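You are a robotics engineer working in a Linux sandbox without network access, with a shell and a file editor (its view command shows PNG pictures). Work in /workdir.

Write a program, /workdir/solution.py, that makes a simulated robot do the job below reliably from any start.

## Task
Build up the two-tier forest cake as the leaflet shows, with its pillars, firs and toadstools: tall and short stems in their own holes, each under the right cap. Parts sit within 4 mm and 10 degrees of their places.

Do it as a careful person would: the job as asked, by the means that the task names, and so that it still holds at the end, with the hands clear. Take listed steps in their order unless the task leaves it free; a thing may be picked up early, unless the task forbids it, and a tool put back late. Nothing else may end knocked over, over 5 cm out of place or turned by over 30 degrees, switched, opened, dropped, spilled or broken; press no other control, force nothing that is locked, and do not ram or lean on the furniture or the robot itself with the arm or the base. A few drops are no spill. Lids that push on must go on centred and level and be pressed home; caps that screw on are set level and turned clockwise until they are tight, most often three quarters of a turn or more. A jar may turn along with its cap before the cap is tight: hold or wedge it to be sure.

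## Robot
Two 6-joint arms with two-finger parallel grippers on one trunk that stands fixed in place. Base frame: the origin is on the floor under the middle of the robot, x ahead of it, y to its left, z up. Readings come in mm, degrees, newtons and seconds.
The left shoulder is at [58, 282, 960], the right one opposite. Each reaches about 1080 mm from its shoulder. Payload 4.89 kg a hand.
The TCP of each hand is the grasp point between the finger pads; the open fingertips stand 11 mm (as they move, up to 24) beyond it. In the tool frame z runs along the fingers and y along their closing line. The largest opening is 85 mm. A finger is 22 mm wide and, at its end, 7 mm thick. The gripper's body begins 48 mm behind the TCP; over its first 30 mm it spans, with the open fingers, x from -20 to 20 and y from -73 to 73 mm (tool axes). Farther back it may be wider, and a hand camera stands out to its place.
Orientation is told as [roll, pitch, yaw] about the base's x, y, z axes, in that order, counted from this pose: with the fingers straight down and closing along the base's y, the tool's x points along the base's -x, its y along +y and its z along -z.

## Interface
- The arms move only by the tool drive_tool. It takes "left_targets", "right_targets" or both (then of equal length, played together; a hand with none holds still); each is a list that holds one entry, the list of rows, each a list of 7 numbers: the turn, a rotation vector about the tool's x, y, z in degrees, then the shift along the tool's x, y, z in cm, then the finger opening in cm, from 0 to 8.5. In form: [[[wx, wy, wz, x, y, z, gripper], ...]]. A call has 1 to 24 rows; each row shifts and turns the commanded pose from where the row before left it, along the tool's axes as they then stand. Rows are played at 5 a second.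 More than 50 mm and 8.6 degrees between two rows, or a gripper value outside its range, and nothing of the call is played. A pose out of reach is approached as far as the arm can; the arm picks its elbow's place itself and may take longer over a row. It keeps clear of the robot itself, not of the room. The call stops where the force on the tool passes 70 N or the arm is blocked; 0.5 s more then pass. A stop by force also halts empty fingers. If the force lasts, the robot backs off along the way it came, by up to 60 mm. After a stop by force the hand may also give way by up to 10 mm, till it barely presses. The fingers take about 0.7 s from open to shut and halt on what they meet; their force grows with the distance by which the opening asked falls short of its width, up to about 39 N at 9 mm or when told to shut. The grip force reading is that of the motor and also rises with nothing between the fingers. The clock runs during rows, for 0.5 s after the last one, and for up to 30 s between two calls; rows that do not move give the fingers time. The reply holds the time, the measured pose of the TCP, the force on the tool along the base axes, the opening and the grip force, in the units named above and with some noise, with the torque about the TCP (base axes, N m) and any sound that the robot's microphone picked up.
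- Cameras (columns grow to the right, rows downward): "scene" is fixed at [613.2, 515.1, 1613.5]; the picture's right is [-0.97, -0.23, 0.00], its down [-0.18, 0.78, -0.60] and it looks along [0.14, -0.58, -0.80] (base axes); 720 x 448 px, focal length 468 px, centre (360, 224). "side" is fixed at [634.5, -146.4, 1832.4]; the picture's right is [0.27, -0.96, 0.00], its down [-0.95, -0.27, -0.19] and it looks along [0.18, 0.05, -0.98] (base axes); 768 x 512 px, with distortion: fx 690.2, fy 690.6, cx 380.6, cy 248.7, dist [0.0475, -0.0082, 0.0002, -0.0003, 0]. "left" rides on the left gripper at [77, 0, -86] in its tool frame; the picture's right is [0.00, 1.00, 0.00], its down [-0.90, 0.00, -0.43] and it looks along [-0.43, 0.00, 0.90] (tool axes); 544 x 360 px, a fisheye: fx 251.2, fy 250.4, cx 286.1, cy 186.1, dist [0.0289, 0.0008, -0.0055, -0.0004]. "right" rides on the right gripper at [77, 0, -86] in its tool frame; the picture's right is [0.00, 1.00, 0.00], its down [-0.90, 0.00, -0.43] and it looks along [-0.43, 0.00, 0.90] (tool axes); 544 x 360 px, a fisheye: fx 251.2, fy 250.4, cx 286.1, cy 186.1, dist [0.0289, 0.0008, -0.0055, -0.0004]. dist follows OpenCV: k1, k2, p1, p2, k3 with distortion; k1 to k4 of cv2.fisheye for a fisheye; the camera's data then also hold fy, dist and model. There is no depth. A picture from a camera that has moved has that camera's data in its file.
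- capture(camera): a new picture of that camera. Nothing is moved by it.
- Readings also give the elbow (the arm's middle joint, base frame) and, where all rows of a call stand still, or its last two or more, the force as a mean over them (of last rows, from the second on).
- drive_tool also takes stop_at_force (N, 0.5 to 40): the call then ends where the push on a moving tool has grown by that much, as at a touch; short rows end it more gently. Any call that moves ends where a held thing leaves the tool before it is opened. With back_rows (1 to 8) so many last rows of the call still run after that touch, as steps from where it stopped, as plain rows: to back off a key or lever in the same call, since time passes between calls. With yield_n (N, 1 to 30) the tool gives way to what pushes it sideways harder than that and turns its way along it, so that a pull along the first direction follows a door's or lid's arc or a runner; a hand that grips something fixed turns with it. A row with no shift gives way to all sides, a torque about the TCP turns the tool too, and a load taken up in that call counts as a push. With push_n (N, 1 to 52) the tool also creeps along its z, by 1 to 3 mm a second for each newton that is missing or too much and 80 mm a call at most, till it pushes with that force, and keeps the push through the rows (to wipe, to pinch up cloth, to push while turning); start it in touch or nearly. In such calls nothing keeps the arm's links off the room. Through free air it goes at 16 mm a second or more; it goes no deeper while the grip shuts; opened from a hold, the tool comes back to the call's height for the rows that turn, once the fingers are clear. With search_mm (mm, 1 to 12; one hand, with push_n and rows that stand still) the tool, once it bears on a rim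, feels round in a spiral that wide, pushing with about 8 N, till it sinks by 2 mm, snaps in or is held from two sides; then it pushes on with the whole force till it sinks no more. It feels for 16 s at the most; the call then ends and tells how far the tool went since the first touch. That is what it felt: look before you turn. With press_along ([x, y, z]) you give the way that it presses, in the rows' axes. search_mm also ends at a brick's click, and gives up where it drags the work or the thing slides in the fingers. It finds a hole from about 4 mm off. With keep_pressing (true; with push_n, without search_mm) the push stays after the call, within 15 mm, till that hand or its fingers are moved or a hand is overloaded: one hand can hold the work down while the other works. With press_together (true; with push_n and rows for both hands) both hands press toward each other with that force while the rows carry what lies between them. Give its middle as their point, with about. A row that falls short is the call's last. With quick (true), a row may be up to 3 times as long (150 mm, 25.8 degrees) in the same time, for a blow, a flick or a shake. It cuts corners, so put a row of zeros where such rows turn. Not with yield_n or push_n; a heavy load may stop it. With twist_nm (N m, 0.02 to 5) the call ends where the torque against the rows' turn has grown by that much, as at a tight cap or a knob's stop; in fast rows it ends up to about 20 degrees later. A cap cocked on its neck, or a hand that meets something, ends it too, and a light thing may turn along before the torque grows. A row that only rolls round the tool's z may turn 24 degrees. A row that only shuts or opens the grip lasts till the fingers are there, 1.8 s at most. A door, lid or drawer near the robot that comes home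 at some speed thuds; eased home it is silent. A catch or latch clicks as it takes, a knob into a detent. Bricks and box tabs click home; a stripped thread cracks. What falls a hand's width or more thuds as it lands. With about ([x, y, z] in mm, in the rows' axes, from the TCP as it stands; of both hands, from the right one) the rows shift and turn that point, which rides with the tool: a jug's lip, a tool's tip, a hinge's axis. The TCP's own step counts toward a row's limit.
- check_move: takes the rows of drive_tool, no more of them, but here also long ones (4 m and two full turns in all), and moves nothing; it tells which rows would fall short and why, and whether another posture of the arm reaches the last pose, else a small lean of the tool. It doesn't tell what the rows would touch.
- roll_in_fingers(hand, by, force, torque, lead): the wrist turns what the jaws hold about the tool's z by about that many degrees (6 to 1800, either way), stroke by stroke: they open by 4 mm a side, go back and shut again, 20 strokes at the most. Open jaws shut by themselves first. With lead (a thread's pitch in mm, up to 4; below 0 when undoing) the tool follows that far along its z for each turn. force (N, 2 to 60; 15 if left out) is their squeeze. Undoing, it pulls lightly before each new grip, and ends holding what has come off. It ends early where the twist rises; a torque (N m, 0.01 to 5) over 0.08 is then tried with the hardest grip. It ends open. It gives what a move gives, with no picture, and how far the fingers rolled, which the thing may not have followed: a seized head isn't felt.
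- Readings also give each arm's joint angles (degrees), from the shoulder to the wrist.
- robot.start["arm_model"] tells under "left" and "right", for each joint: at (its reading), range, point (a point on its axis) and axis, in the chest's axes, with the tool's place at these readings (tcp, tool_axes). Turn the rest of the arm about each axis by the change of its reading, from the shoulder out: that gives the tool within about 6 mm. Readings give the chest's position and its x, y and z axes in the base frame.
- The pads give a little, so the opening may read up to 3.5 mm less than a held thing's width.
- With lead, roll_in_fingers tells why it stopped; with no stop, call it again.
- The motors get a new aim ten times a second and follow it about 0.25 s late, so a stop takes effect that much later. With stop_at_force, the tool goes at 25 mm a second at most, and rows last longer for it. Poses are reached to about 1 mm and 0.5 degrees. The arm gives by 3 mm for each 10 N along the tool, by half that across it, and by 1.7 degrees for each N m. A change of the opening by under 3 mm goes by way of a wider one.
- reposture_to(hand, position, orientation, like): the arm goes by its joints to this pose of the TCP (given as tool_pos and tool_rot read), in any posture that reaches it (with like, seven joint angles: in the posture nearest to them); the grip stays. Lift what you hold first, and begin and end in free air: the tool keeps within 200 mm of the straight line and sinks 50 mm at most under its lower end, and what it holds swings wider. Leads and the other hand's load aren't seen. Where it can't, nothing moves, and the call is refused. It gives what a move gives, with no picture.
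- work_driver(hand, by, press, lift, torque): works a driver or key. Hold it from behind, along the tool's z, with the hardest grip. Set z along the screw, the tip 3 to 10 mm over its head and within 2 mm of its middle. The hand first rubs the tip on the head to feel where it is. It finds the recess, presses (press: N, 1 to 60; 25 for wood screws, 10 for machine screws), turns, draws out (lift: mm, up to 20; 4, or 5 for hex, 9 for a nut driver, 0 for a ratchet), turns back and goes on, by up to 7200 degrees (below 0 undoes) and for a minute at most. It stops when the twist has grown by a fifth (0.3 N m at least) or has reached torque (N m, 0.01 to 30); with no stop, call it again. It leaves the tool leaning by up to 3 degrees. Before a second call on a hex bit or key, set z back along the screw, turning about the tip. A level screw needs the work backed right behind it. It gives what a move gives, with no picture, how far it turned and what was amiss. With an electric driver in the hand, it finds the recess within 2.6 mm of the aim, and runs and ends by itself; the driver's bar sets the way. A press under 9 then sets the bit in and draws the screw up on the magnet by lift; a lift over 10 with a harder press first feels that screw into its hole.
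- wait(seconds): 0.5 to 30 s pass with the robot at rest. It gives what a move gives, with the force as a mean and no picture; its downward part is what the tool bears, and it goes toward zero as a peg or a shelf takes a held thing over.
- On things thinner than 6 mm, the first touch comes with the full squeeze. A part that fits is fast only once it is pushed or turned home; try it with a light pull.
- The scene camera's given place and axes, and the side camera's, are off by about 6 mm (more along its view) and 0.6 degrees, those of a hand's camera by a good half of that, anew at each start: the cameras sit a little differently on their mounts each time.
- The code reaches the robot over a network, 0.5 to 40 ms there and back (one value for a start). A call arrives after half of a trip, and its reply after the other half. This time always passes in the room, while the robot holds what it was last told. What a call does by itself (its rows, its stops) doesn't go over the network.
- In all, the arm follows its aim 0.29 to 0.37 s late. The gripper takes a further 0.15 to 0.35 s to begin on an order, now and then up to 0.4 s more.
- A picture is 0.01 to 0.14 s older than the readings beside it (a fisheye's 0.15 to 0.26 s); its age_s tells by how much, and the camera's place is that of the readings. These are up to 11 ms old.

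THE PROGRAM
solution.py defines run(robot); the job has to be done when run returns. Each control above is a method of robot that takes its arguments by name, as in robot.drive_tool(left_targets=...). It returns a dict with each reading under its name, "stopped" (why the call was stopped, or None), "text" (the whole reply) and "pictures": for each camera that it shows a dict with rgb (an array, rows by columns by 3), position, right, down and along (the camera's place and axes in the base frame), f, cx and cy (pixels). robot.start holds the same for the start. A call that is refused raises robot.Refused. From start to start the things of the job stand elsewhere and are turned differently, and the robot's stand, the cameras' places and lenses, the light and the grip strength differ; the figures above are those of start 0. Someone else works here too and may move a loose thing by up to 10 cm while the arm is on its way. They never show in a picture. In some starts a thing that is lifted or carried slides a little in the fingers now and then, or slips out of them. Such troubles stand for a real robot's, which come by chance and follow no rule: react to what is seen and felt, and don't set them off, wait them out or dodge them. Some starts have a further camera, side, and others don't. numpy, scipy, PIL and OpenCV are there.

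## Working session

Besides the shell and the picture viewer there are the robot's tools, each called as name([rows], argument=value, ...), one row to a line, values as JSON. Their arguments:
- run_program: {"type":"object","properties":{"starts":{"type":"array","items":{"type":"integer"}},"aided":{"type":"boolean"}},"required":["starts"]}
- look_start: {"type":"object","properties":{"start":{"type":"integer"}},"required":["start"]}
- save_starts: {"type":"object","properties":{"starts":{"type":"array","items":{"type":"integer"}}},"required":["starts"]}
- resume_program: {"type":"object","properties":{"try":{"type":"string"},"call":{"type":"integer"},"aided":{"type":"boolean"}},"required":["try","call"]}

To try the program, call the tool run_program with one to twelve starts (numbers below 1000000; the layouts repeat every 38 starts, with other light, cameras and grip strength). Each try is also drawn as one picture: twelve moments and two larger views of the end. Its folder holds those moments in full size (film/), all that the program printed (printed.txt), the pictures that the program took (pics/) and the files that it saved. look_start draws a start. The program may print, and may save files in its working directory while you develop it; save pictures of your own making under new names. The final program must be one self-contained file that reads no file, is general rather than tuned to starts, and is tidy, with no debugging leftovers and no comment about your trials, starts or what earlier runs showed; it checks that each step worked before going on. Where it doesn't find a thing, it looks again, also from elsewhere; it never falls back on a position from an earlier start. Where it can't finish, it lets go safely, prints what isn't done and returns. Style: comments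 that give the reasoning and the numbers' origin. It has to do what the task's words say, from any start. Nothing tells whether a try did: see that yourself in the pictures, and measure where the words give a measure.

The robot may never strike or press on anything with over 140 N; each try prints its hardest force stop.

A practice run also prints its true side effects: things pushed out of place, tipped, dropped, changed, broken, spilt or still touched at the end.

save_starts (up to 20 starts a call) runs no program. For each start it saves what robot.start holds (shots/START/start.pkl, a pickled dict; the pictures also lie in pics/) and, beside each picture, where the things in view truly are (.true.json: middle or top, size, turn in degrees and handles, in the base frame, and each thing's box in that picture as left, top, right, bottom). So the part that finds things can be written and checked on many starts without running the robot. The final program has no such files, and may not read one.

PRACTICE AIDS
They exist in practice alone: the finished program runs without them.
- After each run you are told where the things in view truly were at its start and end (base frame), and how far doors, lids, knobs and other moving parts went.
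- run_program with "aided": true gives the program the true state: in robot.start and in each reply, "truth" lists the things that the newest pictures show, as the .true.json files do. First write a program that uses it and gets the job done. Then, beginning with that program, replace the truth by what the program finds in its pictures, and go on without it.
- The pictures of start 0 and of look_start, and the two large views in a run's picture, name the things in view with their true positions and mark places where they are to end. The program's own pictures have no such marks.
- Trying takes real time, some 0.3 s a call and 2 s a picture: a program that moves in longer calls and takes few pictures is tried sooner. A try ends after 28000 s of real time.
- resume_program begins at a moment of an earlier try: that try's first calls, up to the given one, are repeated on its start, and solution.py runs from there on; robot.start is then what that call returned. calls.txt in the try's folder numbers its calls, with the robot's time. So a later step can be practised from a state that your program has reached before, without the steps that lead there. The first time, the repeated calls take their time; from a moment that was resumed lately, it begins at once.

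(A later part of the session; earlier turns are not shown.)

```bash
cd /workdir && sed -n 1,140p solution.py
```

```text
"""Builds the two-tier forest cake of the leaflet.

Both hand cameras are first calibrated on the holes of the cake.  Then every part goes the same way:
it is found, a grip is planned that has room at both ends of the trip, it is picked up, its seat in
the fingers is measured with both hand cameras, it is lowered into its place by touch, and it is
looked at there.  Lengths are in mm, angles in degrees, places in the robot's base frame.
"""
import collections
import functools
import itertools

import cv2
import numpy as np
from scipy.ndimage import gaussian_filter1d, grey_dilation, map_coordinates, maximum_filter1d
from scipy.optimize import least_squares
from scipy.spatial import cKDTree
from scipy.spatial.transform import Rotation, Slerp

# ---------------------------------------------------------------------------------------------
# The kit.  Sizes were measured in rectified close-up pictures and by touch.
# ---------------------------------------------------------------------------------------------
UP = np.array([0.0, 0.0, 1.0])
TABLE = 740.0
BOARD_TOP, BOARD_RADIUS = TABLE + 15.8, 150.0
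CAKE_TOP, CAKE_RADIUS = TABLE + 80.9, 102.0
RACK_TOP = TABLE + 28.0
TRAYS = {"rack": ((100.0, 100.0), RACK_TOP), "slate": ((95.0, 65.0), TABLE + 8.0)}     # half sizes, top
PEG = 12.0                  # length of the peg under a stem, a fir or the tier
PIN = 8.0                   # length of the pin on a stem, which a cap takes in
PILLAR_DEPTH = 63.0         # how far a pillar sinks into the cake
SMALL_HOLE, WIDE_HOLE = 4.6, 8.8    # radii
SQUARE = 28.0 * np.array([[1, 1, 0], [1, -1, 0], [-1, 1, 0], [-1, -1, 0.0]])      # of the pillars, and of the tier's pegs


def dome(radius, height):
    """Outline of a cap; all three kinds are this one shape, scaled."""
    return np.array([(0, 0.935), (0.1, 0.975), (0.3, 1), (0.47, 0.99),
                     (0.67, 0.89), (0.89, 0.58), (0.96, 0.3), (1, 0.02)]) * (height, radius)


# Every part is round: its outline as (height over its foot, radius).
PEG_OUTLINE = [(0, 2.0), (3.5, 3.8), (PEG, 3.9)]
OUTLINE = {kind: np.array(rows, float) for kind, rows in {
    "pillar": [(0, 7.8), (115, 7.8)],
    "short": PEG_OUTLINE + [(12.01, 7.3), (18, 7.7), (34, 6.2), (34.01, 4), (39, 4), (42, 2.2)],
    "tall": PEG_OUTLINE + [(12.01, 8.2), (17.5, 8.8), (57, 6.3), (57.01, 4), (62, 4), (65, 2.2)],
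    "fir": PEG_OUTLINE + [(12.01, 6.5), (24.5, 6), (24.51, 14.4), (31.4, 14.5), (43.4, 10.3), (43.41, 12.4),
                          (58.3, 6.5), (58.31, 8.9), (78.7, 0.5)],
    "red": dome(20.8, 20.7),
    "yellow": dome(15.5, 22.0),
    "brown": dome(17.5, 20.3),
    "cake": [(0, BOARD_RADIUS), (BOARD_TOP - TABLE, BOARD_RADIUS), (BOARD_TOP - TABLE + 0.01, CAKE_RADIUS),
             (CAKE_TOP - TABLE, CAKE_RADIUS)],
    "tier": [(12.5, 62.8), (15.5, 62.8), (15.51, 48.3), (57.8, 47.7), (57.81, 7.8), (94, 7.8), (94.01, 4), (99, 4), (102, 2.2)],
    "peg": PEG_OUTLINE,     # under the tier
}.items()}
CAPS = ("red", "yellow", "brown")
RACK_KINDS, SLATE_KINDS = ("pillar", "tall", "short", "fir"), CAPS + ("tier",)


def polar(radius, angle, z):
    return np.array([radius * np.cos(np.radians(angle)), radius * np.sin(np.radians(angle)), z])


class Seat:
    """The place of one part: its foot in the cake's frame, how deep it goes in, and the seats it rests on."""

    def __init__(self, kind, mouth, bases=()):
        self.kind, self.mouth, self.bases = kind, np.array(mouth, float), bases
        self.depth = PILLAR_DEPTH if kind == "pillar" else PIN if kind in CAPS else PEG
        self.foot = self.mouth - self.depth * UP

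    def capped(self, colour):
        return Seat(colour, self.foot + OUTLINE[self.kind][-1, 0] * UP, [self])


# The leaflet's steps 2 to 7, with the places of its view from above (x to the right, y toward the
# pillars).  Within a step, a place that the others would wall in comes first.
PILLARS = [Seat("pillar", corner + [0, 30, CAKE_TOP]) for corner in SQUARE]
STEMS = [Seat("short", polar(128, 230, BOARD_TOP)),
         Seat("short", polar(81, 248, CAKE_TOP)), Seat("short", polar(81, 292, CAKE_TOP)),
         Seat("tall", polar(81, 204, CAKE_TOP)), Seat("tall", polar(81, 336, CAKE_TOP))]
FIRS = [Seat("fir", polar(128, angle, BOARD_TOP)) for angle in (162, 194, 322, 358)]
TIER = Seat("tier", [0, 30, PILLARS[0].foot[2] + OUTLINE["pillar"][-1, 0]], PILLARS)
STEPS = [PILLARS, STEMS, [stem.capped(colour) for stem, colour in zip(STEMS, ("brown", "yellow", "brown", "red", "yellow"))],
         FIRS, [TIER], [TIER.capped("red")]]
SEATS = [seat for step in STEPS for seat in step]
STOCK = collections.Counter(seat.kind for seat in SEATS)
RACK_MOUTHS = np.array([(x, y, RACK_TOP) for x in (-75, -25, 25, 75) for y in (-75, -25, 25, 75)])


def hole_radius(kind):
    return WIDE_HOLE if kind == "pillar" else SMALL_HOLE


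def rack_depth(kind):
    return 24.0 if kind == "pillar" else PEG


CAKE_HOLES = [(seat.mouth, hole_radius(seat.kind)) for seat in PILLARS + STEMS + FIRS]


class Trouble(Exception):
    """A step did not work out; the message says what was seen or felt."""


class Stuck(Exception):
    """The job cannot be finished."""


# ---------------------------------------------------------------------------------------------
# Geometry
# ---------------------------------------------------------------------------------------------
def norm(v):
    return np.linalg.norm(v, axis=-1)


def unit(v):
    return v / (norm(v)[..., None] + 1e-12)


def dot(a, b):
    return np.sum(a * b, axis=-1)


def turn(vector):
    """Matrix of a rotation vector (or of many)."""
    return Rotation.from_rotvec(np.array(vector, float), degrees=True).as_matrix()


def turn_vector(matrix):
    return Rotation.from_matrix(matrix).as_rotvec(degrees=True)


def angle_between(a, b):
    return np.degrees(np.arctan2(norm(np.cross(a, b)), dot(a, b)))


def swing(a, b):
    """The least rotation that takes direction a to direction b."""
```

```bash
cd /workdir && for s in 290 291 292 297 301; do echo "=== $s"; cat runs/035_start$s/printed.txt | head -40; done
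```

```text
=== 290
Trouble: the right arm did not get to its goal: stopped in row 7 (right hand): the held thing left the tool; the commanded pose is now the measured one
Trouble: the red has slipped out of the fingers
The cake is built.
=== 291
Trouble: the fingers shut to 8.0 mm on a short
The cake is built.
=== 292
Trouble: a short is no longer where it was
The cake is built.
=== 297
Trouble: the fingers shut to 0.0 mm on a red
The cake is built.
=== 301
Trouble: the yellow lies otherwise than it seemed, and needs another grip
The cake is built.
```

```bash
cd /workdir && sed -n 1,60p dev/audit.py; cat dev/ends.py | head -60; cat dev/brief.sh
```

```text
# audit.py BATCH : for runs of the final file; fits every part in the last inspection's pictures, and draws them
import sys,glob,json,os
exec(open('/workdir/solution.py').read())
np.set_printoptions(precision=1,suppress=True,linewidth=200)
def bright(im): return np.clip(im*(190/max(np.percentile(im,95),60)),0,255).astype(np.uint8)
class A:
    def __init__(s): s.mount=np.zeros(6)
def load(f):
    p=json.load(open(f[:-3]+'json'));p={k:np.array(v) if isinstance(v,list) else v for k,v in p.items()};p['rgb']=cv2.imread(f)[...,::-1].copy();return View(p)
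rows=[]
for d in sorted(sum([glob.glob(f'/workdir/runs/{b}*') for b in sys.argv[1:]],[])):
    fs=sorted((f for f in glob.glob(d+'/pics/*.png') if '/000_' not in f),key=lambda f:int(os.path.basename(f).split('_')[0]))
    arms={'left':A(),'right':A()};side=lambda f:f.rsplit('_',1)[1][:-4]
    over=[load(f) for f in fs[:2]];[v.retint(table_tint(v)) for v in over]
    close=[(arms[side(f)],load(f)) for f in fs[2:6]+fs[11:15]]
    pose,_=match_holes([v for _,v in close[:2]+close[4:6]],CAKE_HOLES,np.append(find_cake(over),0),16,np.arange(0.,360,2))
    cake,_=calibrate(pose,close)
    views=[load(f) for f in fs[-4:]];[v.remount(arms[side(f)].mount) for v,f in zip(views,fs[-4:])]
    B=Bench();B.cake=cake
    def place(c): B.cake=c;B.built={s:Part(s.kind,on_table(c,s.foot)) for s in SEATS}
    def total(c):
        place(c);return np.mean([Match(B.built[s],views,B,[B.built[s]]).score for s in STEPS[2]+STEPS[5]])
    if total(cake)<.2:   # it has been drawn nearer
        c=max((fit(Part('cake',[*(cake[:2]+35*heading(a)[:2]),TABLE]),views,Bench.__new__(type('N',(Bench,),{'hidden':lambda s,e,p,w=():np.zeros(len(p),bool)})),leeway(5,.3,.1)) for a in (140,160,180,200,220)),key=lambda p:p.score)
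        cake=max((np.array([*c.foot[:2],cake[2]+y]) for y in np.arange(-25,25,.7)),key=total);print('  (drawn)')
    place(cake);out=[]
    for s in STEPS[2]+FIRS+STEPS[4]+STEPS[5]:
        g=B.built[s];p=fit(g,views,B,leeway(2.5,2.5,4));out.append((s.kind,norm(p.middle-g.middle),p.lean,p.score))
    print(d[-3:],cake,' '.join(f'{k[:3]} {e:.1f}mm/{l:.0f}°/{s:.2f}' for k,e,l,s in out))
    ims=[]
    for v in views:
        m=np.array([cake[0],cake[1],850.]);aim=unit(m-v.eye);right=unit(np.cross(aim,UP));down=np.cross(aim,right)
        u,w=np.meshgrid(np.linspace(-1,1,230),np.linspace(-1,1,230));s=190/norm(m-v.eye)
        ims.append(bright(cv2.remap(v.picture['rgb'],v.project(v.eye+100*(aim+s*(u[...,None]*right+w[...,None]*down))).astype(np.float32),None,cv2.INTER_CUBIC)))
    im=np.hstack(ims);cv2.putText(im,d[-3:],(4,18),0,.6,(255,0,255),2);rows.append(im)
while len(rows)%2: rows.append(0*rows[0])
cv2.imwrite('/workdir/v/a.png',np.vstack([np.hstack(rows[k:k+2]) for k in range(0,len(rows),2)])[...,::-1])
# ends.py BATCH... : the last inspection's pictures of each run, as one sheet
exec(open('/workdir/dev/look.py').read())
import sys
rows=[]
for d in sorted(sum([glob.glob(f'/workdir/runs/{b}*/log.pk') for b in sys.argv[1:]],[])):
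    r=Run(d.split('/')[-2]);ims=[]
    for k in (r.caps[-3],r.caps[-2]):
        v=r.view(k);c=r.rig(k).bench.cake
        # a pinhole view of the cake from the camera's place
        aim=unit(np.array([c[0],c[1],840.])-v.eye);right=unit(np.cross(aim,UP));down=np.cross(aim,right)
        u,w=np.meshgrid(np.linspace(-1,1,300),np.linspace(-1,1,300));s=205/norm(np.array([c[0],c[1],840.])-v.eye)
        px=v.project(v.eye+100*(aim+s*(u[...,None]*right+w[...,None]*down))).astype(np.float32)
        ims.append(bright(cv2.remap(v.picture['rgb'],px,None,cv2.INTER_CUBIC)))
    im=np.hstack(ims);cv2.putText(im,d.split('start')[1].split('/')[0],(4,18),0,.6,(255,0,255),2);rows.append(im)
while len(rows)%2: rows.append(0*rows[0])
cv2.imwrite('/workdir/v/a.png',np.vstack([np.hstack(rows[k:k+2]) for k in range(0,len(rows),2)])[...,::-1])
#!/bin/bash
# brief.sh 018 : the unusual lines of each run of a batch
for d in /workdir/runs/$1_*; do [ -f $d/printed.txt ] || continue; echo "== ${d##*start} L$(( ${d##*start} % 38 )) $(grep -v '^$' $d/printed.txt | tail -2 | tr '\n' ' ')"
grep -E "TWICE|Trouble|MISS|LOOSE|SEARCH|DETOUR|PUT_DOWN|EMPTY|DRAW|REGAIN|Stopped|Traceback|Error| ! |cost [3-9][0-9]|stock.*\('" $d/printed.txt | cut -c1-${2:-130} | head -${3:-14}; done
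```

```bash
cd /workdir && ls runs | sed 's/.*start//' | sort -n | uniq | tr '\n' ' '; echo; ls shots | sort -n | tr '\n' ' '
```

```text
0 2 6 15 19 22 25 26 28 30 32 34 37 39 41 60 63 66 73 79 115 117 118 119 121 124 131 137 143 145 147 149 156 157 159 160 161 162 163 164 165 166 168 169 183 193 195 197 199 200 204 205 208 209 210 211 213 214 216 217 220 224 225 226 227 229 238 243 247 251 256 257 258 260 261 265 266 268 269 270 271 272 273 274 275 276 277 278 279 280 282 283 284 286 287 288 290 291 292 293 297 300 301 302 316 
0 1 2 3 4 5 6 7 8 9 10 11 12 13 14 15 16 17 18 19 20 21 22 23 24 25 26 27 28 29 30 31 32 33 34 35 36 37 
```

run_program(starts=[304,305,306,307,308,309,310,311,312,313,314,315])

```text
start 304: the program ran to its end; ended at 1563 s after 989 calls; force stops 0; side effects: none; picture: runs/036_start304/film.png
truly, at the start (base frame, mm): forest cake middle [828.0, -118.0, 780.0], turned 2.0 degrees; cake pillar middle [898.0, 230.0, 801.0], turned -90.0 degrees; cake pillar middle [898.0, 180.0, 801.0], turned -90.0 degrees; cake pillar middle [898.0, 130.0, 801.0], turned -90.0 degrees; cake pillar middle [898.0, 80.0, 801.0], turned -90.0 degrees; small cake tier middle [913.0, -388.0, 791.0], turned 65.0 degrees; tall toadstool stem middle [798.0, 180.0, 788.0], turned -90.0 degrees; red toadstool cap middle [758.0, -317.0, 756.0], turned 76.0 degrees; short toadstool stem middle [738.0, 288.0, 761.0], turned -96.0 degrees; yellow toadstool cap middle [657.0, -398.0, 759.0], turned -83.0 degrees; short toadstool stem middle [748.0, 80.0, 777.0], turned -90.0 degrees; brown toadstool cap middle [732.0, -454.0, 758.0], turned -83.0 degrees; tall toadstool stem middle [798.0, 80.0, 788.0], turned -90.0 degrees; yellow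 toadstool cap middle [664.0, -462.0, 759.0], turned -83.0 degrees; short toadstool stem middle [748.0, 130.0, 777.0], turned -90.0 degrees; brown toadstool cap middle [649.0, -335.0, 758.0], turned -83.0 degrees
truly, at the end (base frame, mm): forest cake middle [828.0, -118.0, 780.0], turned 2.0 degrees; cake pillar middle [798.0, -61.0, 815.0], turned -135.0 degrees; cake pillar middle [855.0, -60.0, 815.0], turned -60.0 degrees; cake pillar middle [800.0, -117.0, 815.0], turned -67.0 degrees; cake pillar middle [856.0, -115.0, 815.0], turned -75.0 degrees; small cake tier middle [827.0, -89.0, 912.0], turned 92.0 degrees; tall toadstool stem middle [755.0, -154.0, 841.0], turned -60.0 degrees; red toadstool cap middle [827.0, -89.0, 965.0], turned 68.0 degrees; short toadstool stem middle [799.0, -194.0, 830.0], turned -48.0 degrees; yellow toadstool cap middle [903.0, -150.0, 877.0], turned 68.0 degrees; short toadstool stem middle [748.0, -219.0, 765.0], turned -91.0 degrees; brown toadstool cap middle [748.0, -219.0, 788.0], turned 53.0 degrees; tall toadstool stem middle [903.0, -149.0, 841.0], turned -146.0 degrees; yellow toadstool cap middle [799.0, -194.0, 854.0], turned -90.0 degrees; short toadstool stem middle [861.0, -193.0, 830.0], turned -135.0 degrees; brown toadstool cap middle [861.0, -193.0, 853.0], turned -52.0 degrees
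Trouble: there is no room for the hand at the fir's place
Trouble: a red is no longer where it was
The cake is built.

start 305: the program ran to its end; ended at 1438 s after 973 calls; force stops 0; side effects: none; picture: runs/036_start305/film.png
truly, at the start (base frame, mm): forest cake middle [813.0, 15.0, 780.0], turned -90.0 degrees; cake pillar middle [983.0, 358.0, 801.0], turned -114.0 degrees; cake pillar middle [963.0, 312.0, 801.0], turned -114.0 degrees; cake pillar middle [943.0, 266.0, 801.0], turned -114.0 degrees; cake pillar middle [923.0, 220.0, 801.0], turned -114.0 degrees; small cake tier middle [971.0, -255.0, 791.0], turned 32.0 degrees; tall toadstool stem middle [872.0, 352.0, 788.0], turned -114.0 degrees; red toadstool cap middle [795.0, -211.0, 758.0], turned -107.0 degrees; short toadstool stem middle [857.0, 451.0, 761.0], turned -45.0 degrees; yellow toadstool cap middle [712.0, -253.0, 759.0], turned -107.0 degrees; short toadstool stem middle [750.0, 289.0, 761.0], turned -28.0 degrees; brown toadstool cap middle [758.0, -334.0, 758.0], turned -107.0 degrees; tall toadstool stem middle [795.0, 233.0, 772.0], turned -158.0 degrees; yellow toadstool cap middle [693.0, -314.0, 759.0], turned -107.0 degrees; short toadstool stem middle [706.0, 291.0, 761.0], turned 27.0 degrees; brown toadstool cap middle [730.0, -192.0, 758.0], turned -107.0 degrees
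truly, at the end (base frame, mm): forest cake middle [813.0, 15.0, 780.0], turned -90.0 degrees; cake pillar middle [871.0, -13.0, 815.0], turned -113.0 degrees; cake pillar middle [871.0, 42.0, 815.0], turned -114.0 degrees; cake pillar middle [815.0, 43.0, 815.0], turned -136.0 degrees; cake pillar middle [815.0, -14.0, 815.0], turned -166.0 degrees; small cake tier middle [843.0, 15.0, 912.0], turned 90.0 degrees; tall toadstool stem middle [780.0, 89.0, 841.0], turned -152.0 degrees; red toadstool cap middle [843.0, 15.0, 965.0], turned -144.0 degrees; short toadstool stem middle [738.0, -15.0, 830.0], turned -60.0 degrees; yellow toadstool cap middle [737.0, 45.0, 854.0], turned 58.0 degrees; short toadstool stem middle [715.0, 97.0, 765.0], turned -49.0 degrees; brown toadstool cap middle [715.0, 97.0, 788.0], turned -17.0 degrees; tall toadstool stem middle [780.0, -59.0, 841.0], turned 97.0 degrees; yellow toadstool cap middle [780.0, -59.0, 877.0], turned -47.0 degrees; short toadstool stem middle [737.0, 45.0, 830.0], turned 3.0 degrees; brown toadstool cap middle [737.0, -15.0, 853.0], turned -113.0 degrees
The cake is built.

start 306: the program ran to its end; ended at 1267 s after 892 calls; force stops 0; side effects: none; picture: runs/036_start306/film.png
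truly, at the start (base frame, mm): forest cake middle [807.0, -75.0, 780.0], turned -94.0 degrees; cake pillar middle [898.0, 280.0, 801.0], turned -90.0 degrees; cake pillar middle [898.0, 230.0, 801.0], turned -90.0 degrees; cake pillar middle [898.0, 180.0, 801.0], turned -90.0 degrees; cake pillar middle [898.0, 130.0, 801.0], turned -90.0 degrees; small cake tier middle [877.0, -361.0, 791.0], turned -170.0 degrees; tall toadstool stem middle [798.0, 230.0, 788.0], turned -90.0 degrees; red toadstool cap middle [733.0, -312.0, 758.0], turned -86.0 degrees; short toadstool stem middle [767.0, 356.0, 761.0], turned 164.0 degrees; yellow toadstool cap middle [669.0, -381.0, 759.0], turned -86.0 degrees; short toadstool stem middle [705.0, 134.0, 761.0], turned -27.0 degrees; brown toadstool cap middle [741.0, -440.0, 758.0], turned -86.0 degrees; tall toadstool stem middle [798.0, 130.0, 788.0], turned -90.0 degrees; yellow toadstool cap middle [673.0, -445.0, 759.0], turned -86.0 degrees; short toadstool stem middle [714.0, 188.0, 761.0], turned -41.0 degrees; brown toadstool cap middle [665.0, -317.0, 758.0], turned -86.0 degrees
truly, at the end (base frame, mm): forest cake middle [807.0, -75.0, 780.0], turned -94.0 degrees; cake pillar middle [862.0, -107.0, 815.0], turned -128.0 degrees; cake pillar middle [866.0, -51.0, 815.0], turned -90.0 degrees; cake pillar middle [810.0, -48.0, 815.0], turned -120.0 degrees; cake pillar middle [806.0, -104.0, 815.0], turned 173.0 degrees; small cake tier middle [836.0, -78.0, 912.0], turned 176.0 degrees; tall toadstool stem middle [779.0, 0.0, 841.0], turned -165.0 degrees; red toadstool cap middle [779.0, 0.0, 876.0], turned -8.0 degrees; short toadstool stem middle [715.0, 13.0, 765.0], turned 75.0 degrees; yellow toadstool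 cap middle [733.0, -39.0, 854.0], turned -85.0 degrees; short toadstool stem middle [733.0, -39.0, 830.0], turned -94.0 degrees; brown toadstool cap middle [716.0, 13.0, 788.0], turned -60.0 degrees; tall toadstool stem middle [769.0, -146.0, 841.0], turned -75.0 degrees; yellow toadstool cap middle [769.0, -147.0, 877.0], turned -36.0 degrees; short toadstool stem middle [729.0, -100.0, 830.0], turned 55.0 degrees; brown toadstool cap middle [729.0, -101.0, 853.0], turned -23.0 degrees
The cake is built.

start 307: the program ran to its end; ended at 1422 s after 955 calls; force stops 0; side effects: none; picture: runs/036_start307/film.png
truly, at the start (base frame, mm): forest cake middle [866.0, -148.0, 780.0], turned -93.0 degrees; cake pillar middle [932.0, 274.0, 801.0], turned -77.0 degrees; cake pillar middle [943.0, 226.0, 801.0], turned -77.0 degrees; cake pillar middle [955.0, 177.0, 801.0], turned -77.0 degrees; cake pillar middle [966.0, 128.0, 801.0], turned -77.0 degrees; small cake tier middle [1015.0, -402.0, 791.0], turned -81.0 degrees; tall toadstool stem middle [846.0, 203.0, 788.0], turned -77.0 degrees; red toadstool cap middle [833.0, -405.0, 758.0], turned -91.0 degrees; short toadstool stem middle [774.0, 277.0, 761.0], turned -131.0 degrees; yellow toadstool cap middle [765.0, -469.0, 759.0], turned -91.0 degrees; short toadstool stem middle [793.0, 51.0, 761.0], turned -158.0 degrees; brown toadstool cap middle [847.0, -546.0, 758.0], turned 117.0 degrees; tall toadstool stem middle [883.0, 41.0, 748.0], turned -167.0 degrees; yellow toadstool cap middle [752.0, -559.0, 759.0], turned 65.0 degrees; short toadstool stem middle [809.0, 143.0, 777.0], turned -77.0 degrees; brown toadstool cap middle [744.0, -397.0, 758.0], turned 69.0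 degrees
truly, at the end (base frame, mm): forest cake middle [866.0, -148.0, 780.0], turned -93.0 degrees; cake pillar middle [867.0, -176.0, 815.0], turned -130.0 degrees; cake pillar middle [869.0, -120.0, 815.0], turned -122.0 degrees; cake pillar middle [925.0, -122.0, 815.0], turned -174.0 degrees; cake pillar middle [923.0, -178.0, 815.0], turned -137.0 degrees; small cake tier middle [897.0, -149.0, 912.0], turned -93.0 degrees; tall toadstool stem middle [837.0, -72.0, 841.0], turned -136.0 degrees; red toadstool cap middle [837.0, -72.0, 876.0], turned -90.0 degrees; short toadstool stem middle [792.0, -115.0, 830.0], turned 48.0 degrees; yellow toadstool cap middle [831.0, -222.0, 877.0], turned -53.0 degrees; short toadstool stem middle [790.0, -175.0, 830.0], turned -160.0 degrees; brown toadstool cap middle [790.0, -175.0, 853.0], turned 98.0 degrees; tall toadstool stem middle [830.0, -221.0, 841.0], turned 11.0 degrees; yellow toadstool cap middle [792.0, -116.0, 854.0], turned 131.0 degrees; short toadstool stem middle [773.0, -62.0, 765.0], turned -127.0 degrees; brown toadstool cap middle [773.0, -62.0, 788.0], turned 83.0 degrees
Trouble: the right arm did not get to its goal: stopped in row 8 (right hand): the held thing left the tool; the commanded pose is now the measured one
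Trouble: the tier has slipped out of the fingers
The cake is built.

start 308: the program ran to its end; ended at 1244 s after 868 calls; force stops 0; side effects: none; picture: runs/036_start308/film.png
truly, at the start (base frame, mm): forest cake middle [832.0, -66.0, 780.0], turned -92.0 degrees; cake pillar middle [898.0, 280.0, 801.0], turned -90.0 degrees; cake pillar middle [898.0, 230.0, 801.0], turned -90.0 degrees; cake pillar middle [898.0, 180.0, 801.0], turned -90.0 degrees; cake pillar middle [898.0, 130.0, 801.0], turned -90.0 degrees; small cake tier middle [961.0, -334.0, 791.0], turned -65.0 degrees; tall toadstool stem middle [798.0, 230.0, 788.0], turned -90.0 degrees; red toadstool cap middle [749.0, -285.0, 758.0], turned -86.0 degrees; short toadstool stem middle [715.0, 368.0, 761.0], turned 80.0 degrees; yellow toadstool cap middle [685.0, -353.0, 759.0], turned -86.0 degrees; short toadstool stem middle [693.0, 129.0, 747.0], turned -102.0 degrees; brown toadstool cap middle [777.0, -419.0, 758.0], turned 3.0 degrees; tall toadstool stem middle [798.0, 130.0, 788.0], turned -90.0 degrees; yellow toadstool cap middle [689.0, -417.0, 759.0], turned -86.0 degrees; short toadstool stem middle [705.0, 174.0, 761.0], turned -76.0 degrees; brown toadstool cap middle [636.0, -287.0, 754.0], turned -79.0 degrees
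truly, at the end (base frame, mm): forest cake middle [832.0, -66.0, 780.0], turned -92.0 degrees; cake pillar middle [889.0, -95.0, 815.0], turned -121.0 degrees; cake pillar middle [891.0, -39.0, 815.0], turned -83.0 degrees; cake pillar middle [835.0, -37.0, 815.0], turned -111.0 degrees; cake pillar middle [832.0, -93.0, 815.0], turned 180.0 degrees; small cake tier middle [863.0, -66.0, 912.0], turned -91.0 degrees; tall toadstool stem middle [801.0, 10.0, 841.0], turned -121.0 degrees; red toadstool cap middle [801.0, 10.0, 876.0], turned -103.0 degrees; short toadstool stem middle [736.0, 20.0, 765.0], turned -45.0 degrees; yellow toadstool cap middle [758.0, -34.0, 854.0], turned -93.0 degrees; short toadstool stem middle [755.0, -94.0, 830.0], turned 159.0 degrees; brown toadstool cap middle [755.0, -94.0, 853.0], turned 33.0 degrees; tall toadstool stem middle [797.0, -138.0, 841.0], turned -83.0 degrees; yellow toadstool cap middle [797.0, -138.0, 877.0], turned -101.0 degrees; short toadstool stem middle [757.0, -33.0, 830.0], turned -137.0 degrees; brown toadstool cap middle [736.0, 20.0, 788.0], turned -107.0 degrees
The cake is built.

start 309: the program ran to its end; ended at 1290 s after 889 calls; force stops 0; side effects: none; picture: runs/036_start309/film.png
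truly, at the start (base frame, mm): forest cake middle [813.0, -85.0, 780.0], turned -90.0 degrees; cake pillar middle [917.0, 330.0, 801.0], turned -62.0 degrees; cake pillar middle [941.0, 286.0, 801.0], turned -62.0 degrees; cake pillar middle [964.0, 242.0, 801.0], turned -62.0 degrees; cake pillar middle [987.0, 197.0, 801.0], turned -62.0 degrees; small cake tier middle [883.0, -359.0, 791.0], turned 66.0 degrees; tall toadstool stem middle [852.0, 239.0, 788.0], turned -62.0 degrees; red toadstool cap middle [744.0, -304.0, 758.0], turned -94.0 degrees; short toadstool stem middle [785.0, 260.0, 777.0], turned -62.0 degrees; yellow toadstool cap middle [671.0, -363.0, 759.0], turned -94.0 degrees; short toadstool stem middle [889.0, 108.0, 761.0], turned 7.0 degrees; brown toadstool cap middle [757.0, -440.0, 758.0], turned 174.0 degrees; tall toadstool stem middle [899.0, 151.0, 788.0], turned -62.0 degrees; yellow toadstool cap middle [701.0, -488.0, 751.0], turned 6.0 degrees; short toadstool stem middle [704.0, 186.0, 761.0], turned -11.0 degrees; brown toadstool cap middle [668.0, -289.0, 758.0], turned 112.0 degrees
truly, at the end (base frame, mm): forest cake middle [813.0, -85.0, 780.0], turned -90.0 degrees; cake pillar middle [871.0, -112.0, 815.0], turned -132.0 degrees; cake pillar middle [871.0, -58.0, 815.0], turned -99.0 degrees; cake pillar middle [815.0, -57.0, 815.0], turned -99.0 degrees; cake pillar middle [814.0, -114.0, 815.0], turned -159.0 degrees; small cake tier middle [843.0, -84.0, 912.0], turned 90.0 degrees; tall toadstool stem middle [780.0, -12.0, 841.0], turned -129.0 degrees; red toadstool cap middle [781.0, -12.0, 876.0], turned -40.0 degrees; short toadstool stem middle [739.0, -116.0, 830.0], turned -61.0 degrees; yellow toadstool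 cap middle [738.0, -54.0, 854.0], turned -65.0 degrees; short toadstool stem middle [738.0, -54.0, 830.0], turned -48.0 degrees; brown toadstool cap middle [716.0, -3.0, 788.0], turned 24.0 degrees; tall toadstool stem middle [779.0, -159.0, 841.0], turned -32.0 degrees; yellow toadstool cap middle [779.0, -159.0, 877.0], turned 6.0 degrees; short toadstool stem middle [716.0, -3.0, 765.0], turned 43.0 degrees; brown toadstool cap middle [739.0, -116.0, 853.0], turned 69.0 degrees
The cake is built.

start 310: the program ran to its end; ended at 1377 s after 915 calls; force stops 0; side effects: none; picture: runs/036_start310/film.png
truly, at the start (base frame, mm): forest cake middle [796.0, -197.0, 780.0], turned -87.0 degrees; cake pillar middle [898.0, 180.0, 801.0], turned -90.0 degrees; cake pillar middle [898.0, 130.0, 801.0], turned -90.0 degrees; cake pillar middle [898.0, 80.0, 801.0], turned -90.0 degrees; cake pillar middle [898.0, 30.0, 801.0], turned -90.0 degrees; small cake tier middle [958.0, -470.0, 791.0], turned -96.0 degrees; tall toadstool stem middle [798.0, 130.0, 788.0], turned -90.0 degrees; red toadstool cap middle [736.0, -414.0, 758.0], turned -72.0 degrees; short toadstool stem middle [781.0, 235.0, 747.0], turned -1.0 degrees; yellow toadstool cap middle [691.0, -496.0, 759.0], turned -72.0 degrees; short toadstool stem middle [748.0, 30.0, 777.0], turned -90.0 degrees; brown toadstool cap middle [775.0, -536.0, 758.0], turned -72.0 degrees; tall toadstool stem middle [807.0, -8.0, 772.0], turned -136.0 degrees; yellow toadstool cap middle [711.0, -557.0, 759.0], turned -72.0 degrees; short toadstool stem middle [748.0, 80.0, 777.0], turned -90.0 degrees; brown toadstool cap middle [671.0, -435.0, 758.0], turned -72.0 degrees
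truly, at the end (base frame, mm): forest cake middle [796.0, -197.0, 780.0], turned -87.0 degrees; cake pillar middle [796.0, -169.0, 815.0], turned -135.0 degrees; cake pillar middle [852.0, -166.0, 815.0], turned -165.0 degrees; cake pillar middle [856.0, -223.0, 815.0], turned -82.0 degrees; cake pillar middle [800.0, -225.0, 815.0], turned -68.0 degrees; small cake tier middle [827.0, -195.0, 912.0], turned -87.0 degrees; tall toadstool stem middle [759.0, -125.0, 841.0], turned -120.0 degrees; red toadstool cap middle [828.0, -196.0, 965.0], turned -6.0 degrees; short toadstool stem middle [720.0, -170.0, 830.0], turned -165.0 degrees; yellow toadstool cap middle [766.0, -273.0, 877.0], turned -14.0 degrees; short toadstool stem middle [695.0, -120.0, 765.0], turned -179.0 degrees; brown toadstool cap middle [694.0, -120.0, 788.0], turned -42.0 degrees; tall toadstool stem middle [766.0, -273.0, 841.0], turned -128.0 degrees; yellow toadstool cap middle [720.0, -170.0, 854.0], turned 11.0 degrees; short toadstool stem middle [722.0, -231.0, 830.0], turned -113.0 degrees; brown toadstool cap middle [722.0, -230.0, 853.0], turned -86.0 degrees
The cake is built.

start 311: the program ran to its end; ended at 1267 s after 854 calls; force stops 0; side effects: none; picture: runs/036_start311/film.png
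truly, at the start (base frame, mm): forest cake middle [831.0, -45.0, 780.0], turned -94.0 degrees; cake pillar middle [900.0, 313.0, 801.0], turned -87.0 degrees; cake pillar middle [902.0, 263.0, 801.0], turned -87.0 degrees; cake pillar middle [905.0, 213.0, 801.0], turned -87.0 degrees; cake pillar middle [907.0, 163.0, 801.0], turned -87.0 degrees; small cake tier middle [1083.0, -249.0, 791.0], turned -84.0 degrees; tall toadstool stem middle [803.0, 259.0, 788.0], turned -87.0 degrees; red toadstool cap middle [777.0, -291.0, 758.0], turned -86.0 degrees; short toadstool stem middle [776.0, 424.0, 761.0], turned 112.0 degrees; yellow toadstool cap middle [713.0, -359.0, 759.0], turned -86.0 degrees; short toadstool stem middle [757.0, 157.0, 777.0], turned -87.0 degrees; brown toadstool cap middle [786.0, -418.0, 758.0], turned -86.0 degrees; tall toadstool stem middle [807.0, 159.0, 788.0], turned -87.0 degrees; yellow toadstool cap middle [718.0, -423.0, 759.0], turned -86.0 degrees; short toadstool stem middle [755.0, 207.0, 777.0], turned -87.0 degrees; brown toadstool cap middle [709.0, -295.0, 758.0], turned -86.0 degrees
truly, at the end (base frame, mm): forest cake middle [831.0, -45.0, 780.0], turned -94.0 degrees; cake pillar middle [831.0, -72.0, 815.0], turned -103.0 degrees; cake pillar middle [835.0, -16.0, 815.0], turned -103.0 degrees; cake pillar middle [891.0, -20.0, 815.0], turned -170.0 degrees; cake pillar middle [887.0, -76.0, 815.0], turned -148.0 degrees; small cake tier middle [861.0, -46.0, 912.0], turned -93.0 degrees; tall toadstool stem middle [803.0, 31.0, 841.0], turned -164.0 degrees; red toadstool cap middle [804.0, 32.0, 876.0], turned -101.0 degrees; short toadstool stem middle [739.0, 44.0, 765.0], turned 20.0 degrees; yellow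 toadstool cap middle [758.0, -8.0, 854.0], turned 3.0 degrees; short toadstool stem middle [754.0, -70.0, 830.0], turned -117.0 degrees; brown toadstool cap middle [739.0, 44.0, 788.0], turned -58.0 degrees; tall toadstool stem middle [793.0, -116.0, 841.0], turned -87.0 degrees; yellow toadstool cap middle [793.0, -116.0, 877.0], turned -36.0 degrees; short toadstool stem middle [758.0, -9.0, 830.0], turned -64.0 degrees; brown toadstool cap middle [753.0, -70.0, 853.0], turned -41.0 degrees
The cake is built.

start 312: the program ran to its end; ended at 1320 s after 865 calls; force stops 0; side effects: none; picture: runs/036_start312/film.png
truly, at the start (base frame, mm): forest cake middle [836.0, -136.0, 780.0], turned -82.0 degrees; cake pillar middle [884.0, 228.0, 801.0], turned -89.0 degrees; cake pillar middle [885.0, 178.0, 801.0], turned -89.0 degrees; cake pillar middle [886.0, 128.0, 801.0], turned -89.0 degrees; cake pillar middle [888.0, 78.0, 801.0], turned -89.0 degrees; small cake tier middle [940.0, -431.0, 791.0], turned -85.0 degrees; tall toadstool stem middle [785.0, 176.0, 788.0], turned -89.0 degrees; red toadstool cap middle [776.0, -386.0, 758.0], turned -107.0 degrees; short toadstool stem middle [760.0, 285.0, 761.0], turned -94.0 degrees; yellow toadstool cap middle [692.0, -427.0, 759.0], turned -107.0 degrees; short toadstool stem middle [738.0, 75.0, 777.0], turned -89.0 degrees; brown toadstool cap middle [738.0, -508.0, 758.0], turned -107.0 degrees; tall toadstool stem middle [788.0, 76.0, 788.0], turned -89.0 degrees; yellow toadstool cap middle [673.0, -488.0, 759.0], turned -107.0 degrees; short toadstool stem middle [698.0, 122.0, 761.0], turned 129.0 degrees; brown toadstool cap middle [711.0, -365.0, 758.0], turned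 -107.0 degrees
truly, at the end (base frame, mm): forest cake middle [836.0, -136.0, 780.0], turned -82.0 degrees; cake pillar middle [889.0, -101.0, 815.0], turned -119.0 degrees; cake pillar middle [834.0, -108.0, 815.0], turned -120.0 degrees; cake pillar middle [841.0, -164.0, 815.0], turned -81.0 degrees; cake pillar middle [897.0, -155.0, 815.0], turned -126.0 degrees; small cake tier middle [866.0, -132.0, 912.0], turned -81.0 degrees; tall toadstool stem middle [793.0, -66.0, 841.0], turned -111.0 degrees; red toadstool cap middle [793.0, -66.0, 876.0], turned -108.0 degrees; short toadstool stem middle [728.0, -67.0, 765.0], turned 160.0 degrees; yellow toadstool cap middle [758.0, -115.0, 854.0], turned -108.0 degrees; short toadstool stem middle [765.0, -176.0, 830.0], turned -88.0 degrees; brown toadstool cap middle [728.0, -67.0, 788.0], turned 7.0 degrees; tall toadstool stem middle [813.0, -214.0, 841.0], turned -67.0 degrees; yellow toadstool cap middle [812.0, -214.0, 877.0], turned -48.0 degrees; short toadstool stem middle [757.0, -115.0, 830.0], turned 69.0 degrees; brown toadstool cap middle [765.0, -176.0, 853.0], turned -55.0 degrees
The cake is built.

start 313: the program ran to its end; ended at 1401 s after 932 calls; force stops 0; side effects: none; picture: runs/036_start313/film.png
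truly, at the start (base frame, mm): forest cake middle [779.0, -176.0, 780.0], turned -88.0 degrees; cake pillar middle [935.0, 178.0, 801.0], turned -87.0 degrees; cake pillar middle [938.0, 128.0, 801.0], turned -87.0 degrees; cake pillar middle [940.0, 78.0, 801.0], turned -87.0 degrees; cake pillar middle [942.0, 28.0, 801.0], turned -87.0 degrees; small cake tier middle [884.0, -436.0, 791.0], turned 147.0 degrees; tall toadstool stem middle [838.0, 124.0, 788.0], turned -87.0 degrees; red toadstool cap middle [724.0, -439.0, 758.0], turned -82.0 degrees; short toadstool stem middle [723.0, 219.0, 761.0], turned -121.0 degrees; yellow toadstool cap middle [666.0, -512.0, 759.0], turned -82.0 degrees; short toadstool stem middle [792.0, 22.0, 777.0], turned -87.0 degrees; brown toadstool cap middle [743.0, -565.0, 758.0], turned -82.0 degrees; tall toadstool stem middle [842.0, 24.0, 788.0], turned -87.0 degrees; yellow toadstool cap middle [675.0, -575.0, 759.0], turned -82.0 degrees; short toadstool stem middle [790.0, 72.0, 777.0], turned -87.0 degrees; brown toadstool cap middle [657.0, -449.0, 758.0], turned -82.0 degrees
truly, at the end (base frame, mm): forest cake middle [779.0, -176.0, 780.0], turned -88.0 degrees; cake pillar middle [836.0, -146.0, 816.0], turned -125.0 degrees; cake pillar middle [780.0, -148.0, 816.0], turned -140.0 degrees; cake pillar middle [781.0, -204.0, 815.0], turned -65.0 degrees; cake pillar middle [838.0, -202.0, 815.0], turned -64.0 degrees; small cake tier middle [810.0, -175.0, 912.0], turned 92.0 degrees; tall toadstool stem middle [744.0, -103.0, 841.0], turned -125.0 degrees; red toadstool cap middle [744.0, -103.0, 876.0], turned -38.0 degrees; short toadstool stem middle [678.0, -97.0, 765.0], turned 88.0 degrees; yellow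 toadstool cap middle [703.0, -148.0, 854.0], turned -81.0 degrees; short toadstool stem middle [703.0, -148.0, 830.0], turned -74.0 degrees; brown toadstool cap middle [678.0, -97.0, 788.0], turned -157.0 degrees; tall toadstool stem middle [748.0, -250.0, 841.0], turned -66.0 degrees; yellow toadstool cap middle [749.0, -250.0, 877.0], turned -89.0 degrees; short toadstool stem middle [706.0, -209.0, 830.0], turned -67.0 degrees; brown toadstool cap middle [706.0, -209.0, 853.0], turned -82.0 degrees
Trouble: the right arm did not get to its goal: stopped in row 8 (right hand): the held thing left the tool; the commanded pose is now the measured one
Trouble: the yellow has slipped out of the fingers
The cake is built.

start 314: the program ran to its end; ended at 1283 s after 878 calls; force stops 0; side effects: none; picture: runs/036_start314/film.png
truly, at the start (base frame, mm): forest cake middle [813.0, 15.0, 780.0], turned -90.0 degrees; cake pillar middle [898.0, 380.0, 801.0], turned -90.0 degrees; cake pillar middle [898.0, 330.0, 801.0], turned -90.0 degrees; cake pillar middle [898.0, 280.0, 801.0], turned -90.0 degrees; cake pillar middle [898.0, 230.0, 801.0], turned -90.0 degrees; small cake tier middle [974.0, -254.0, 791.0], turned 76.0 degrees; tall toadstool stem middle [798.0, 330.0, 788.0], turned -90.0 degrees; red toadstool cap middle [839.0, -261.0, 758.0], turned -90.0 degrees; short toadstool stem middle [695.0, 377.0, 747.0], turned 105.0 degrees; yellow toadstool cap middle [771.0, -326.0, 759.0], turned -90.0 degrees; short toadstool stem middle [729.0, 190.0, 761.0], turned -94.0 degrees; brown toadstool cap middle [839.0, -389.0, 758.0], turned -90.0 degrees; tall toadstool stem middle [798.0, 230.0, 788.0], turned -90.0 degrees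; yellow toadstool cap middle [665.0, -272.0, 751.0], turned -68.0 degrees; short toadstool stem middle [693.0, 280.0, 747.0], turned -94.0 degrees; brown toadstool cap middle [746.0, -270.0, 758.0], turned 48.0 degrees
truly, at the end (base frame, mm): forest cake middle [813.0, 15.0, 780.0], turned -90.0 degrees; cake pillar middle [815.0, -14.0, 815.0], turned -90.0 degrees; cake pillar middle [871.0, 43.0, 815.0], turned -90.0 degrees; cake pillar middle [814.0, 43.0, 815.0], turned -127.0 degrees; cake pillar middle [871.0, -13.0, 815.0], turned -150.0 degrees; small cake tier middle [843.0, 14.0, 912.0], turned 90.0 degrees; tall toadstool stem middle [779.0, 89.0, 841.0], turned -158.0 degrees; red toadstool cap middle [843.0, 15.0, 965.0], turned -158.0 degrees; short toadstool stem middle [738.0, -15.0, 830.0], turned -160.0 degrees; yellow toadstool cap middle [781.0, -59.0, 877.0], turned -45.0 degrees; short toadstool stem middle [716.0, 97.0, 765.0], turned 145.0 degrees; brown toadstool cap middle [739.0, -15.0, 853.0], turned -75.0 degrees; tall toadstool stem middle [781.0, -59.0, 841.0], turned -119.0 degrees; yellow toadstool cap middle [738.0, 46.0, 854.0], turned 163.0 degrees; short toadstool stem middle [738.0, 46.0, 830.0], turned 37.0 degrees; brown toadstool cap middle [716.0, 97.0, 788.0], turned 3.0 degrees
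The cake is built.

start 315: the program ran to its end; ended at 1315 s after 890 calls; force stops 0; side effects: none; picture: runs/036_start315/film.png
truly, at the start (base frame, mm): forest cake middle [867.0, 16.0, 780.0], turned -87.0 degrees; cake pillar middle [960.0, 369.0, 801.0], turned -93.0 degrees; cake pillar middle [957.0, 319.0, 801.0], turned -93.0 degrees; cake pillar middle [955.0, 269.0, 801.0], turned -93.0 degrees; cake pillar middle [953.0, 219.0, 801.0], turned -93.0 degrees; small cake tier middle [995.0, -250.0, 791.0], turned 71.0 degrees; tall toadstool stem middle [857.0, 324.0, 788.0], turned -93.0 degrees; red toadstool cap middle [819.0, -246.0, 758.0], turned -79.0 degrees; short toadstool stem middle [798.0, 429.0, 761.0], turned 128.0 degrees; yellow toadstool cap middle [764.0, -322.0, 759.0], turned -79.0 degrees; short toadstool stem middle [803.0, 226.0, 777.0], turned -93.0 degrees; brown toadstool cap middle [843.0, -372.0, 758.0], turned -79.0 degrees; tall toadstool stem middle [853.0, 224.0, 788.0], turned -93.0 degrees; yellow toadstool cap middle [781.0, -405.0, 759.0], turned 101.0 degrees; short toadstool stem middle [756.0, 314.0, 761.0], turned 32.0 degrees; brown toadstool cap middle [752.0, -259.0, 758.0], turned -79.0 degrees
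truly, at the end (base frame, mm): forest cake middle [867.0, 16.0, 780.0], turned -87.0 degrees; cake pillar middle [870.0, -11.0, 815.0], turned -93.0 degrees; cake pillar middle [923.0, 48.0, 815.0], turned -92.0 degrees; cake pillar middle [867.0, 44.0, 815.0], turned -107.0 degrees; cake pillar middle [926.0, -9.0, 815.0], turned -130.0 degrees; small cake tier middle [896.0, 17.0, 912.0], turned 93.0 degrees; tall toadstool stem middle [830.0, 89.0, 841.0], turned -123.0 degrees; red toadstool cap middle [830.0, 89.0, 876.0], turned -110.0 degrees; short toadstool stem middle [764.0, 93.0, 765.0], turned 29.0 degrees; yellow toadstool cap middle [839.0, -58.0, 877.0], turned -20.0 degrees; short toadstool stem middle [794.0, -19.0, 830.0], turned -152.0 degrees; brown toadstool cap middle [764.0, 93.0, 788.0], turned -17.0 degrees; tall toadstool stem middle [838.0, -59.0, 841.0], turned -101.0 degrees; yellow toadstool cap middle [790.0, 42.0, 854.0], turned 88.0 degrees; short toadstool stem middle [790.0, 42.0, 830.0], turned 17.0 degrees; brown toadstool cap middle [794.0, -19.0, 853.0], turned -35.0 degrees
The cake is built.
```

```bash
cd /workdir && time python3 dev/audit.py 036
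```

```text
304 [ 828.4 -118.1    1.9] bro 0.9mm/1°/0.68 yel 1.3mm/1°/0.66 bro 1.1mm/2°/0.65 red 0.7mm/1°/0.58 yel 0.9mm/1°/0.70 fir 1.0mm/1°/0.53 fir 0.5mm/0°/0.45 fir 0.6mm/1°/0.36 fir 0.6mm/1°/0.54 tie 0.9mm/0°/0.58 red 1.5mm/1°/0.62
305 [812.   14.9 269.8] bro 0.6mm/0°/0.74 yel 1.5mm/1°/0.71 bro 0.9mm/1°/0.54 red 1.0mm/1°/0.52 yel 1.1mm/1°/0.74 fir 1.2mm/1°/0.50 fir 0.4mm/1°/0.51 fir 0.5mm/0°/0.46 fir 0.8mm/2°/0.45 tie 1.1mm/0°/0.55 red 1.5mm/1°/0.31
306 [807.1 -74.8 266. ] bro 1.6mm/1°/0.72 yel 1.5mm/1°/0.69 bro 1.3mm/1°/0.60 red 1.5mm/1°/0.55 yel 1.3mm/0°/0.60 fir 1.5mm/0°/0.46 fir 1.2mm/0°/0.48 fir 1.1mm/1°/0.32 fir 0.8mm/0°/0.51 tie 1.8mm/0°/0.55 red 2.1mm/2°/0.42
307 [ 865.7 -148.3  267.4] bro 1.2mm/0°/0.72 yel 1.1mm/0°/0.50 bro 0.7mm/1°/0.67 red 1.7mm/2°/0.48 yel 2.0mm/0°/0.56 fir 1.3mm/0°/0.49 fir 1.3mm/0°/0.51 fir 1.1mm/1°/0.43 fir 0.9mm/1°/0.47 tie 1.6mm/1°/0.56 red 1.9mm/1°/0.48
308 [831.9 -64.8 268.1] bro 0.3mm/0°/0.74 yel 1.0mm/1°/0.66 bro 1.5mm/1°/0.52 red 0.4mm/0°/0.51 yel 1.1mm/1°/0.72 fir 0.7mm/1°/0.52 fir 0.4mm/0°/0.57 fir 0.8mm/0°/0.50 fir 0.1mm/0°/0.48 tie 1.6mm/0°/0.53 red 1.5mm/1°/0.39
309 [812.7 -84.5 269.6] bro 1.3mm/0°/0.73 yel 1.1mm/0°/0.62 bro 1.6mm/1°/0.50 red 1.4mm/1°/0.56 yel 1.1mm/0°/0.73 fir 0.7mm/1°/0.51 fir 0.8mm/0°/0.49 fir 0.8mm/0°/0.47 fir 1.0mm/1°/0.45 tie 1.4mm/0°/0.56 red 1.3mm/1°/0.40
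310 [ 796.8 -197.   272.7] bro 0.7mm/1°/0.75 yel 1.1mm/1°/0.66 bro 1.1mm/1°/0.62 red 0.8mm/2°/0.46 yel 1.0mm/2°/0.62 fir 1.3mm/1°/0.49 fir 1.4mm/1°/0.55 fir 0.5mm/1°/0.35 fir 0.5mm/0°/0.51 tie 1.5mm/0°/0.58 red 2.0mm/1°/0.40
311 [831.1 -45.3 266.2] bro 0.7mm/1°/0.73 yel 1.5mm/1°/0.72 bro 0.8mm/1°/0.58 red 0.8mm/2°/0.61 yel 0.6mm/2°/0.67 fir 1.4mm/0°/0.45 fir 0.6mm/1°/0.51 fir 0.3mm/0°/0.24 fir 0.8mm/1°/0.47 tie 1.4mm/0°/0.55 red 1.2mm/1°/0.43
312 [ 835.2 -135.1  277.5] bro 1.0mm/1°/0.75 yel 0.9mm/1°/0.63 bro 0.8mm/2°/0.67 red 1.1mm/1°/0.45 yel 1.4mm/0°/0.68 fir 1.1mm/1°/0.48 fir 0.7mm/0°/0.47 fir 0.9mm/0°/0.57 fir 0.7mm/2°/0.40 tie 1.4mm/0°/0.57 red 1.3mm/1°/0.34
313 [ 779.3 -176.3  272.1] bro 0.2mm/0°/0.74 yel 0.9mm/1°/0.70 bro 1.0mm/1°/0.58 red 1.1mm/1°/0.49 yel 1.2mm/2°/0.70 fir 1.3mm/1°/0.44 fir 1.5mm/0°/0.51 fir 3.8mm/1°/0.39 fir 1.5mm/1°/0.50 tie 1.4mm/1°/0.52 red 1.3mm/0°/0.43
314 [812.2  15.1 269.8] bro 1.1mm/0°/0.72 yel 1.1mm/1°/0.64 bro 1.7mm/2°/0.58 red 1.8mm/1°/0.55 yel 2.2mm/2°/0.70 fir 1.1mm/1°/0.49 fir 0.3mm/0°/0.49 fir 0.9mm/1°/0.49 fir 1.6mm/2°/0.40 tie 1.7mm/0°/0.55 red 2.0mm/0°/0.45
315 [867.   15.8 272.9] bro 1.2mm/1°/0.73 yel 0.9mm/0°/0.70 bro 1.7mm/0°/0.57 red 1.4mm/1°/0.43 yel 1.4mm/0°/0.60 fir 1.4mm/1°/0.51 fir 0.6mm/1°/0.50 fir 2.2mm/2°/0.38 fir 1.0mm/0°/0.48 tie 1.9mm/0°/0.52 red 2.2mm/0°/0.26
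real	0m24.033s
user	0m29.662s
sys	0m0.173s
```

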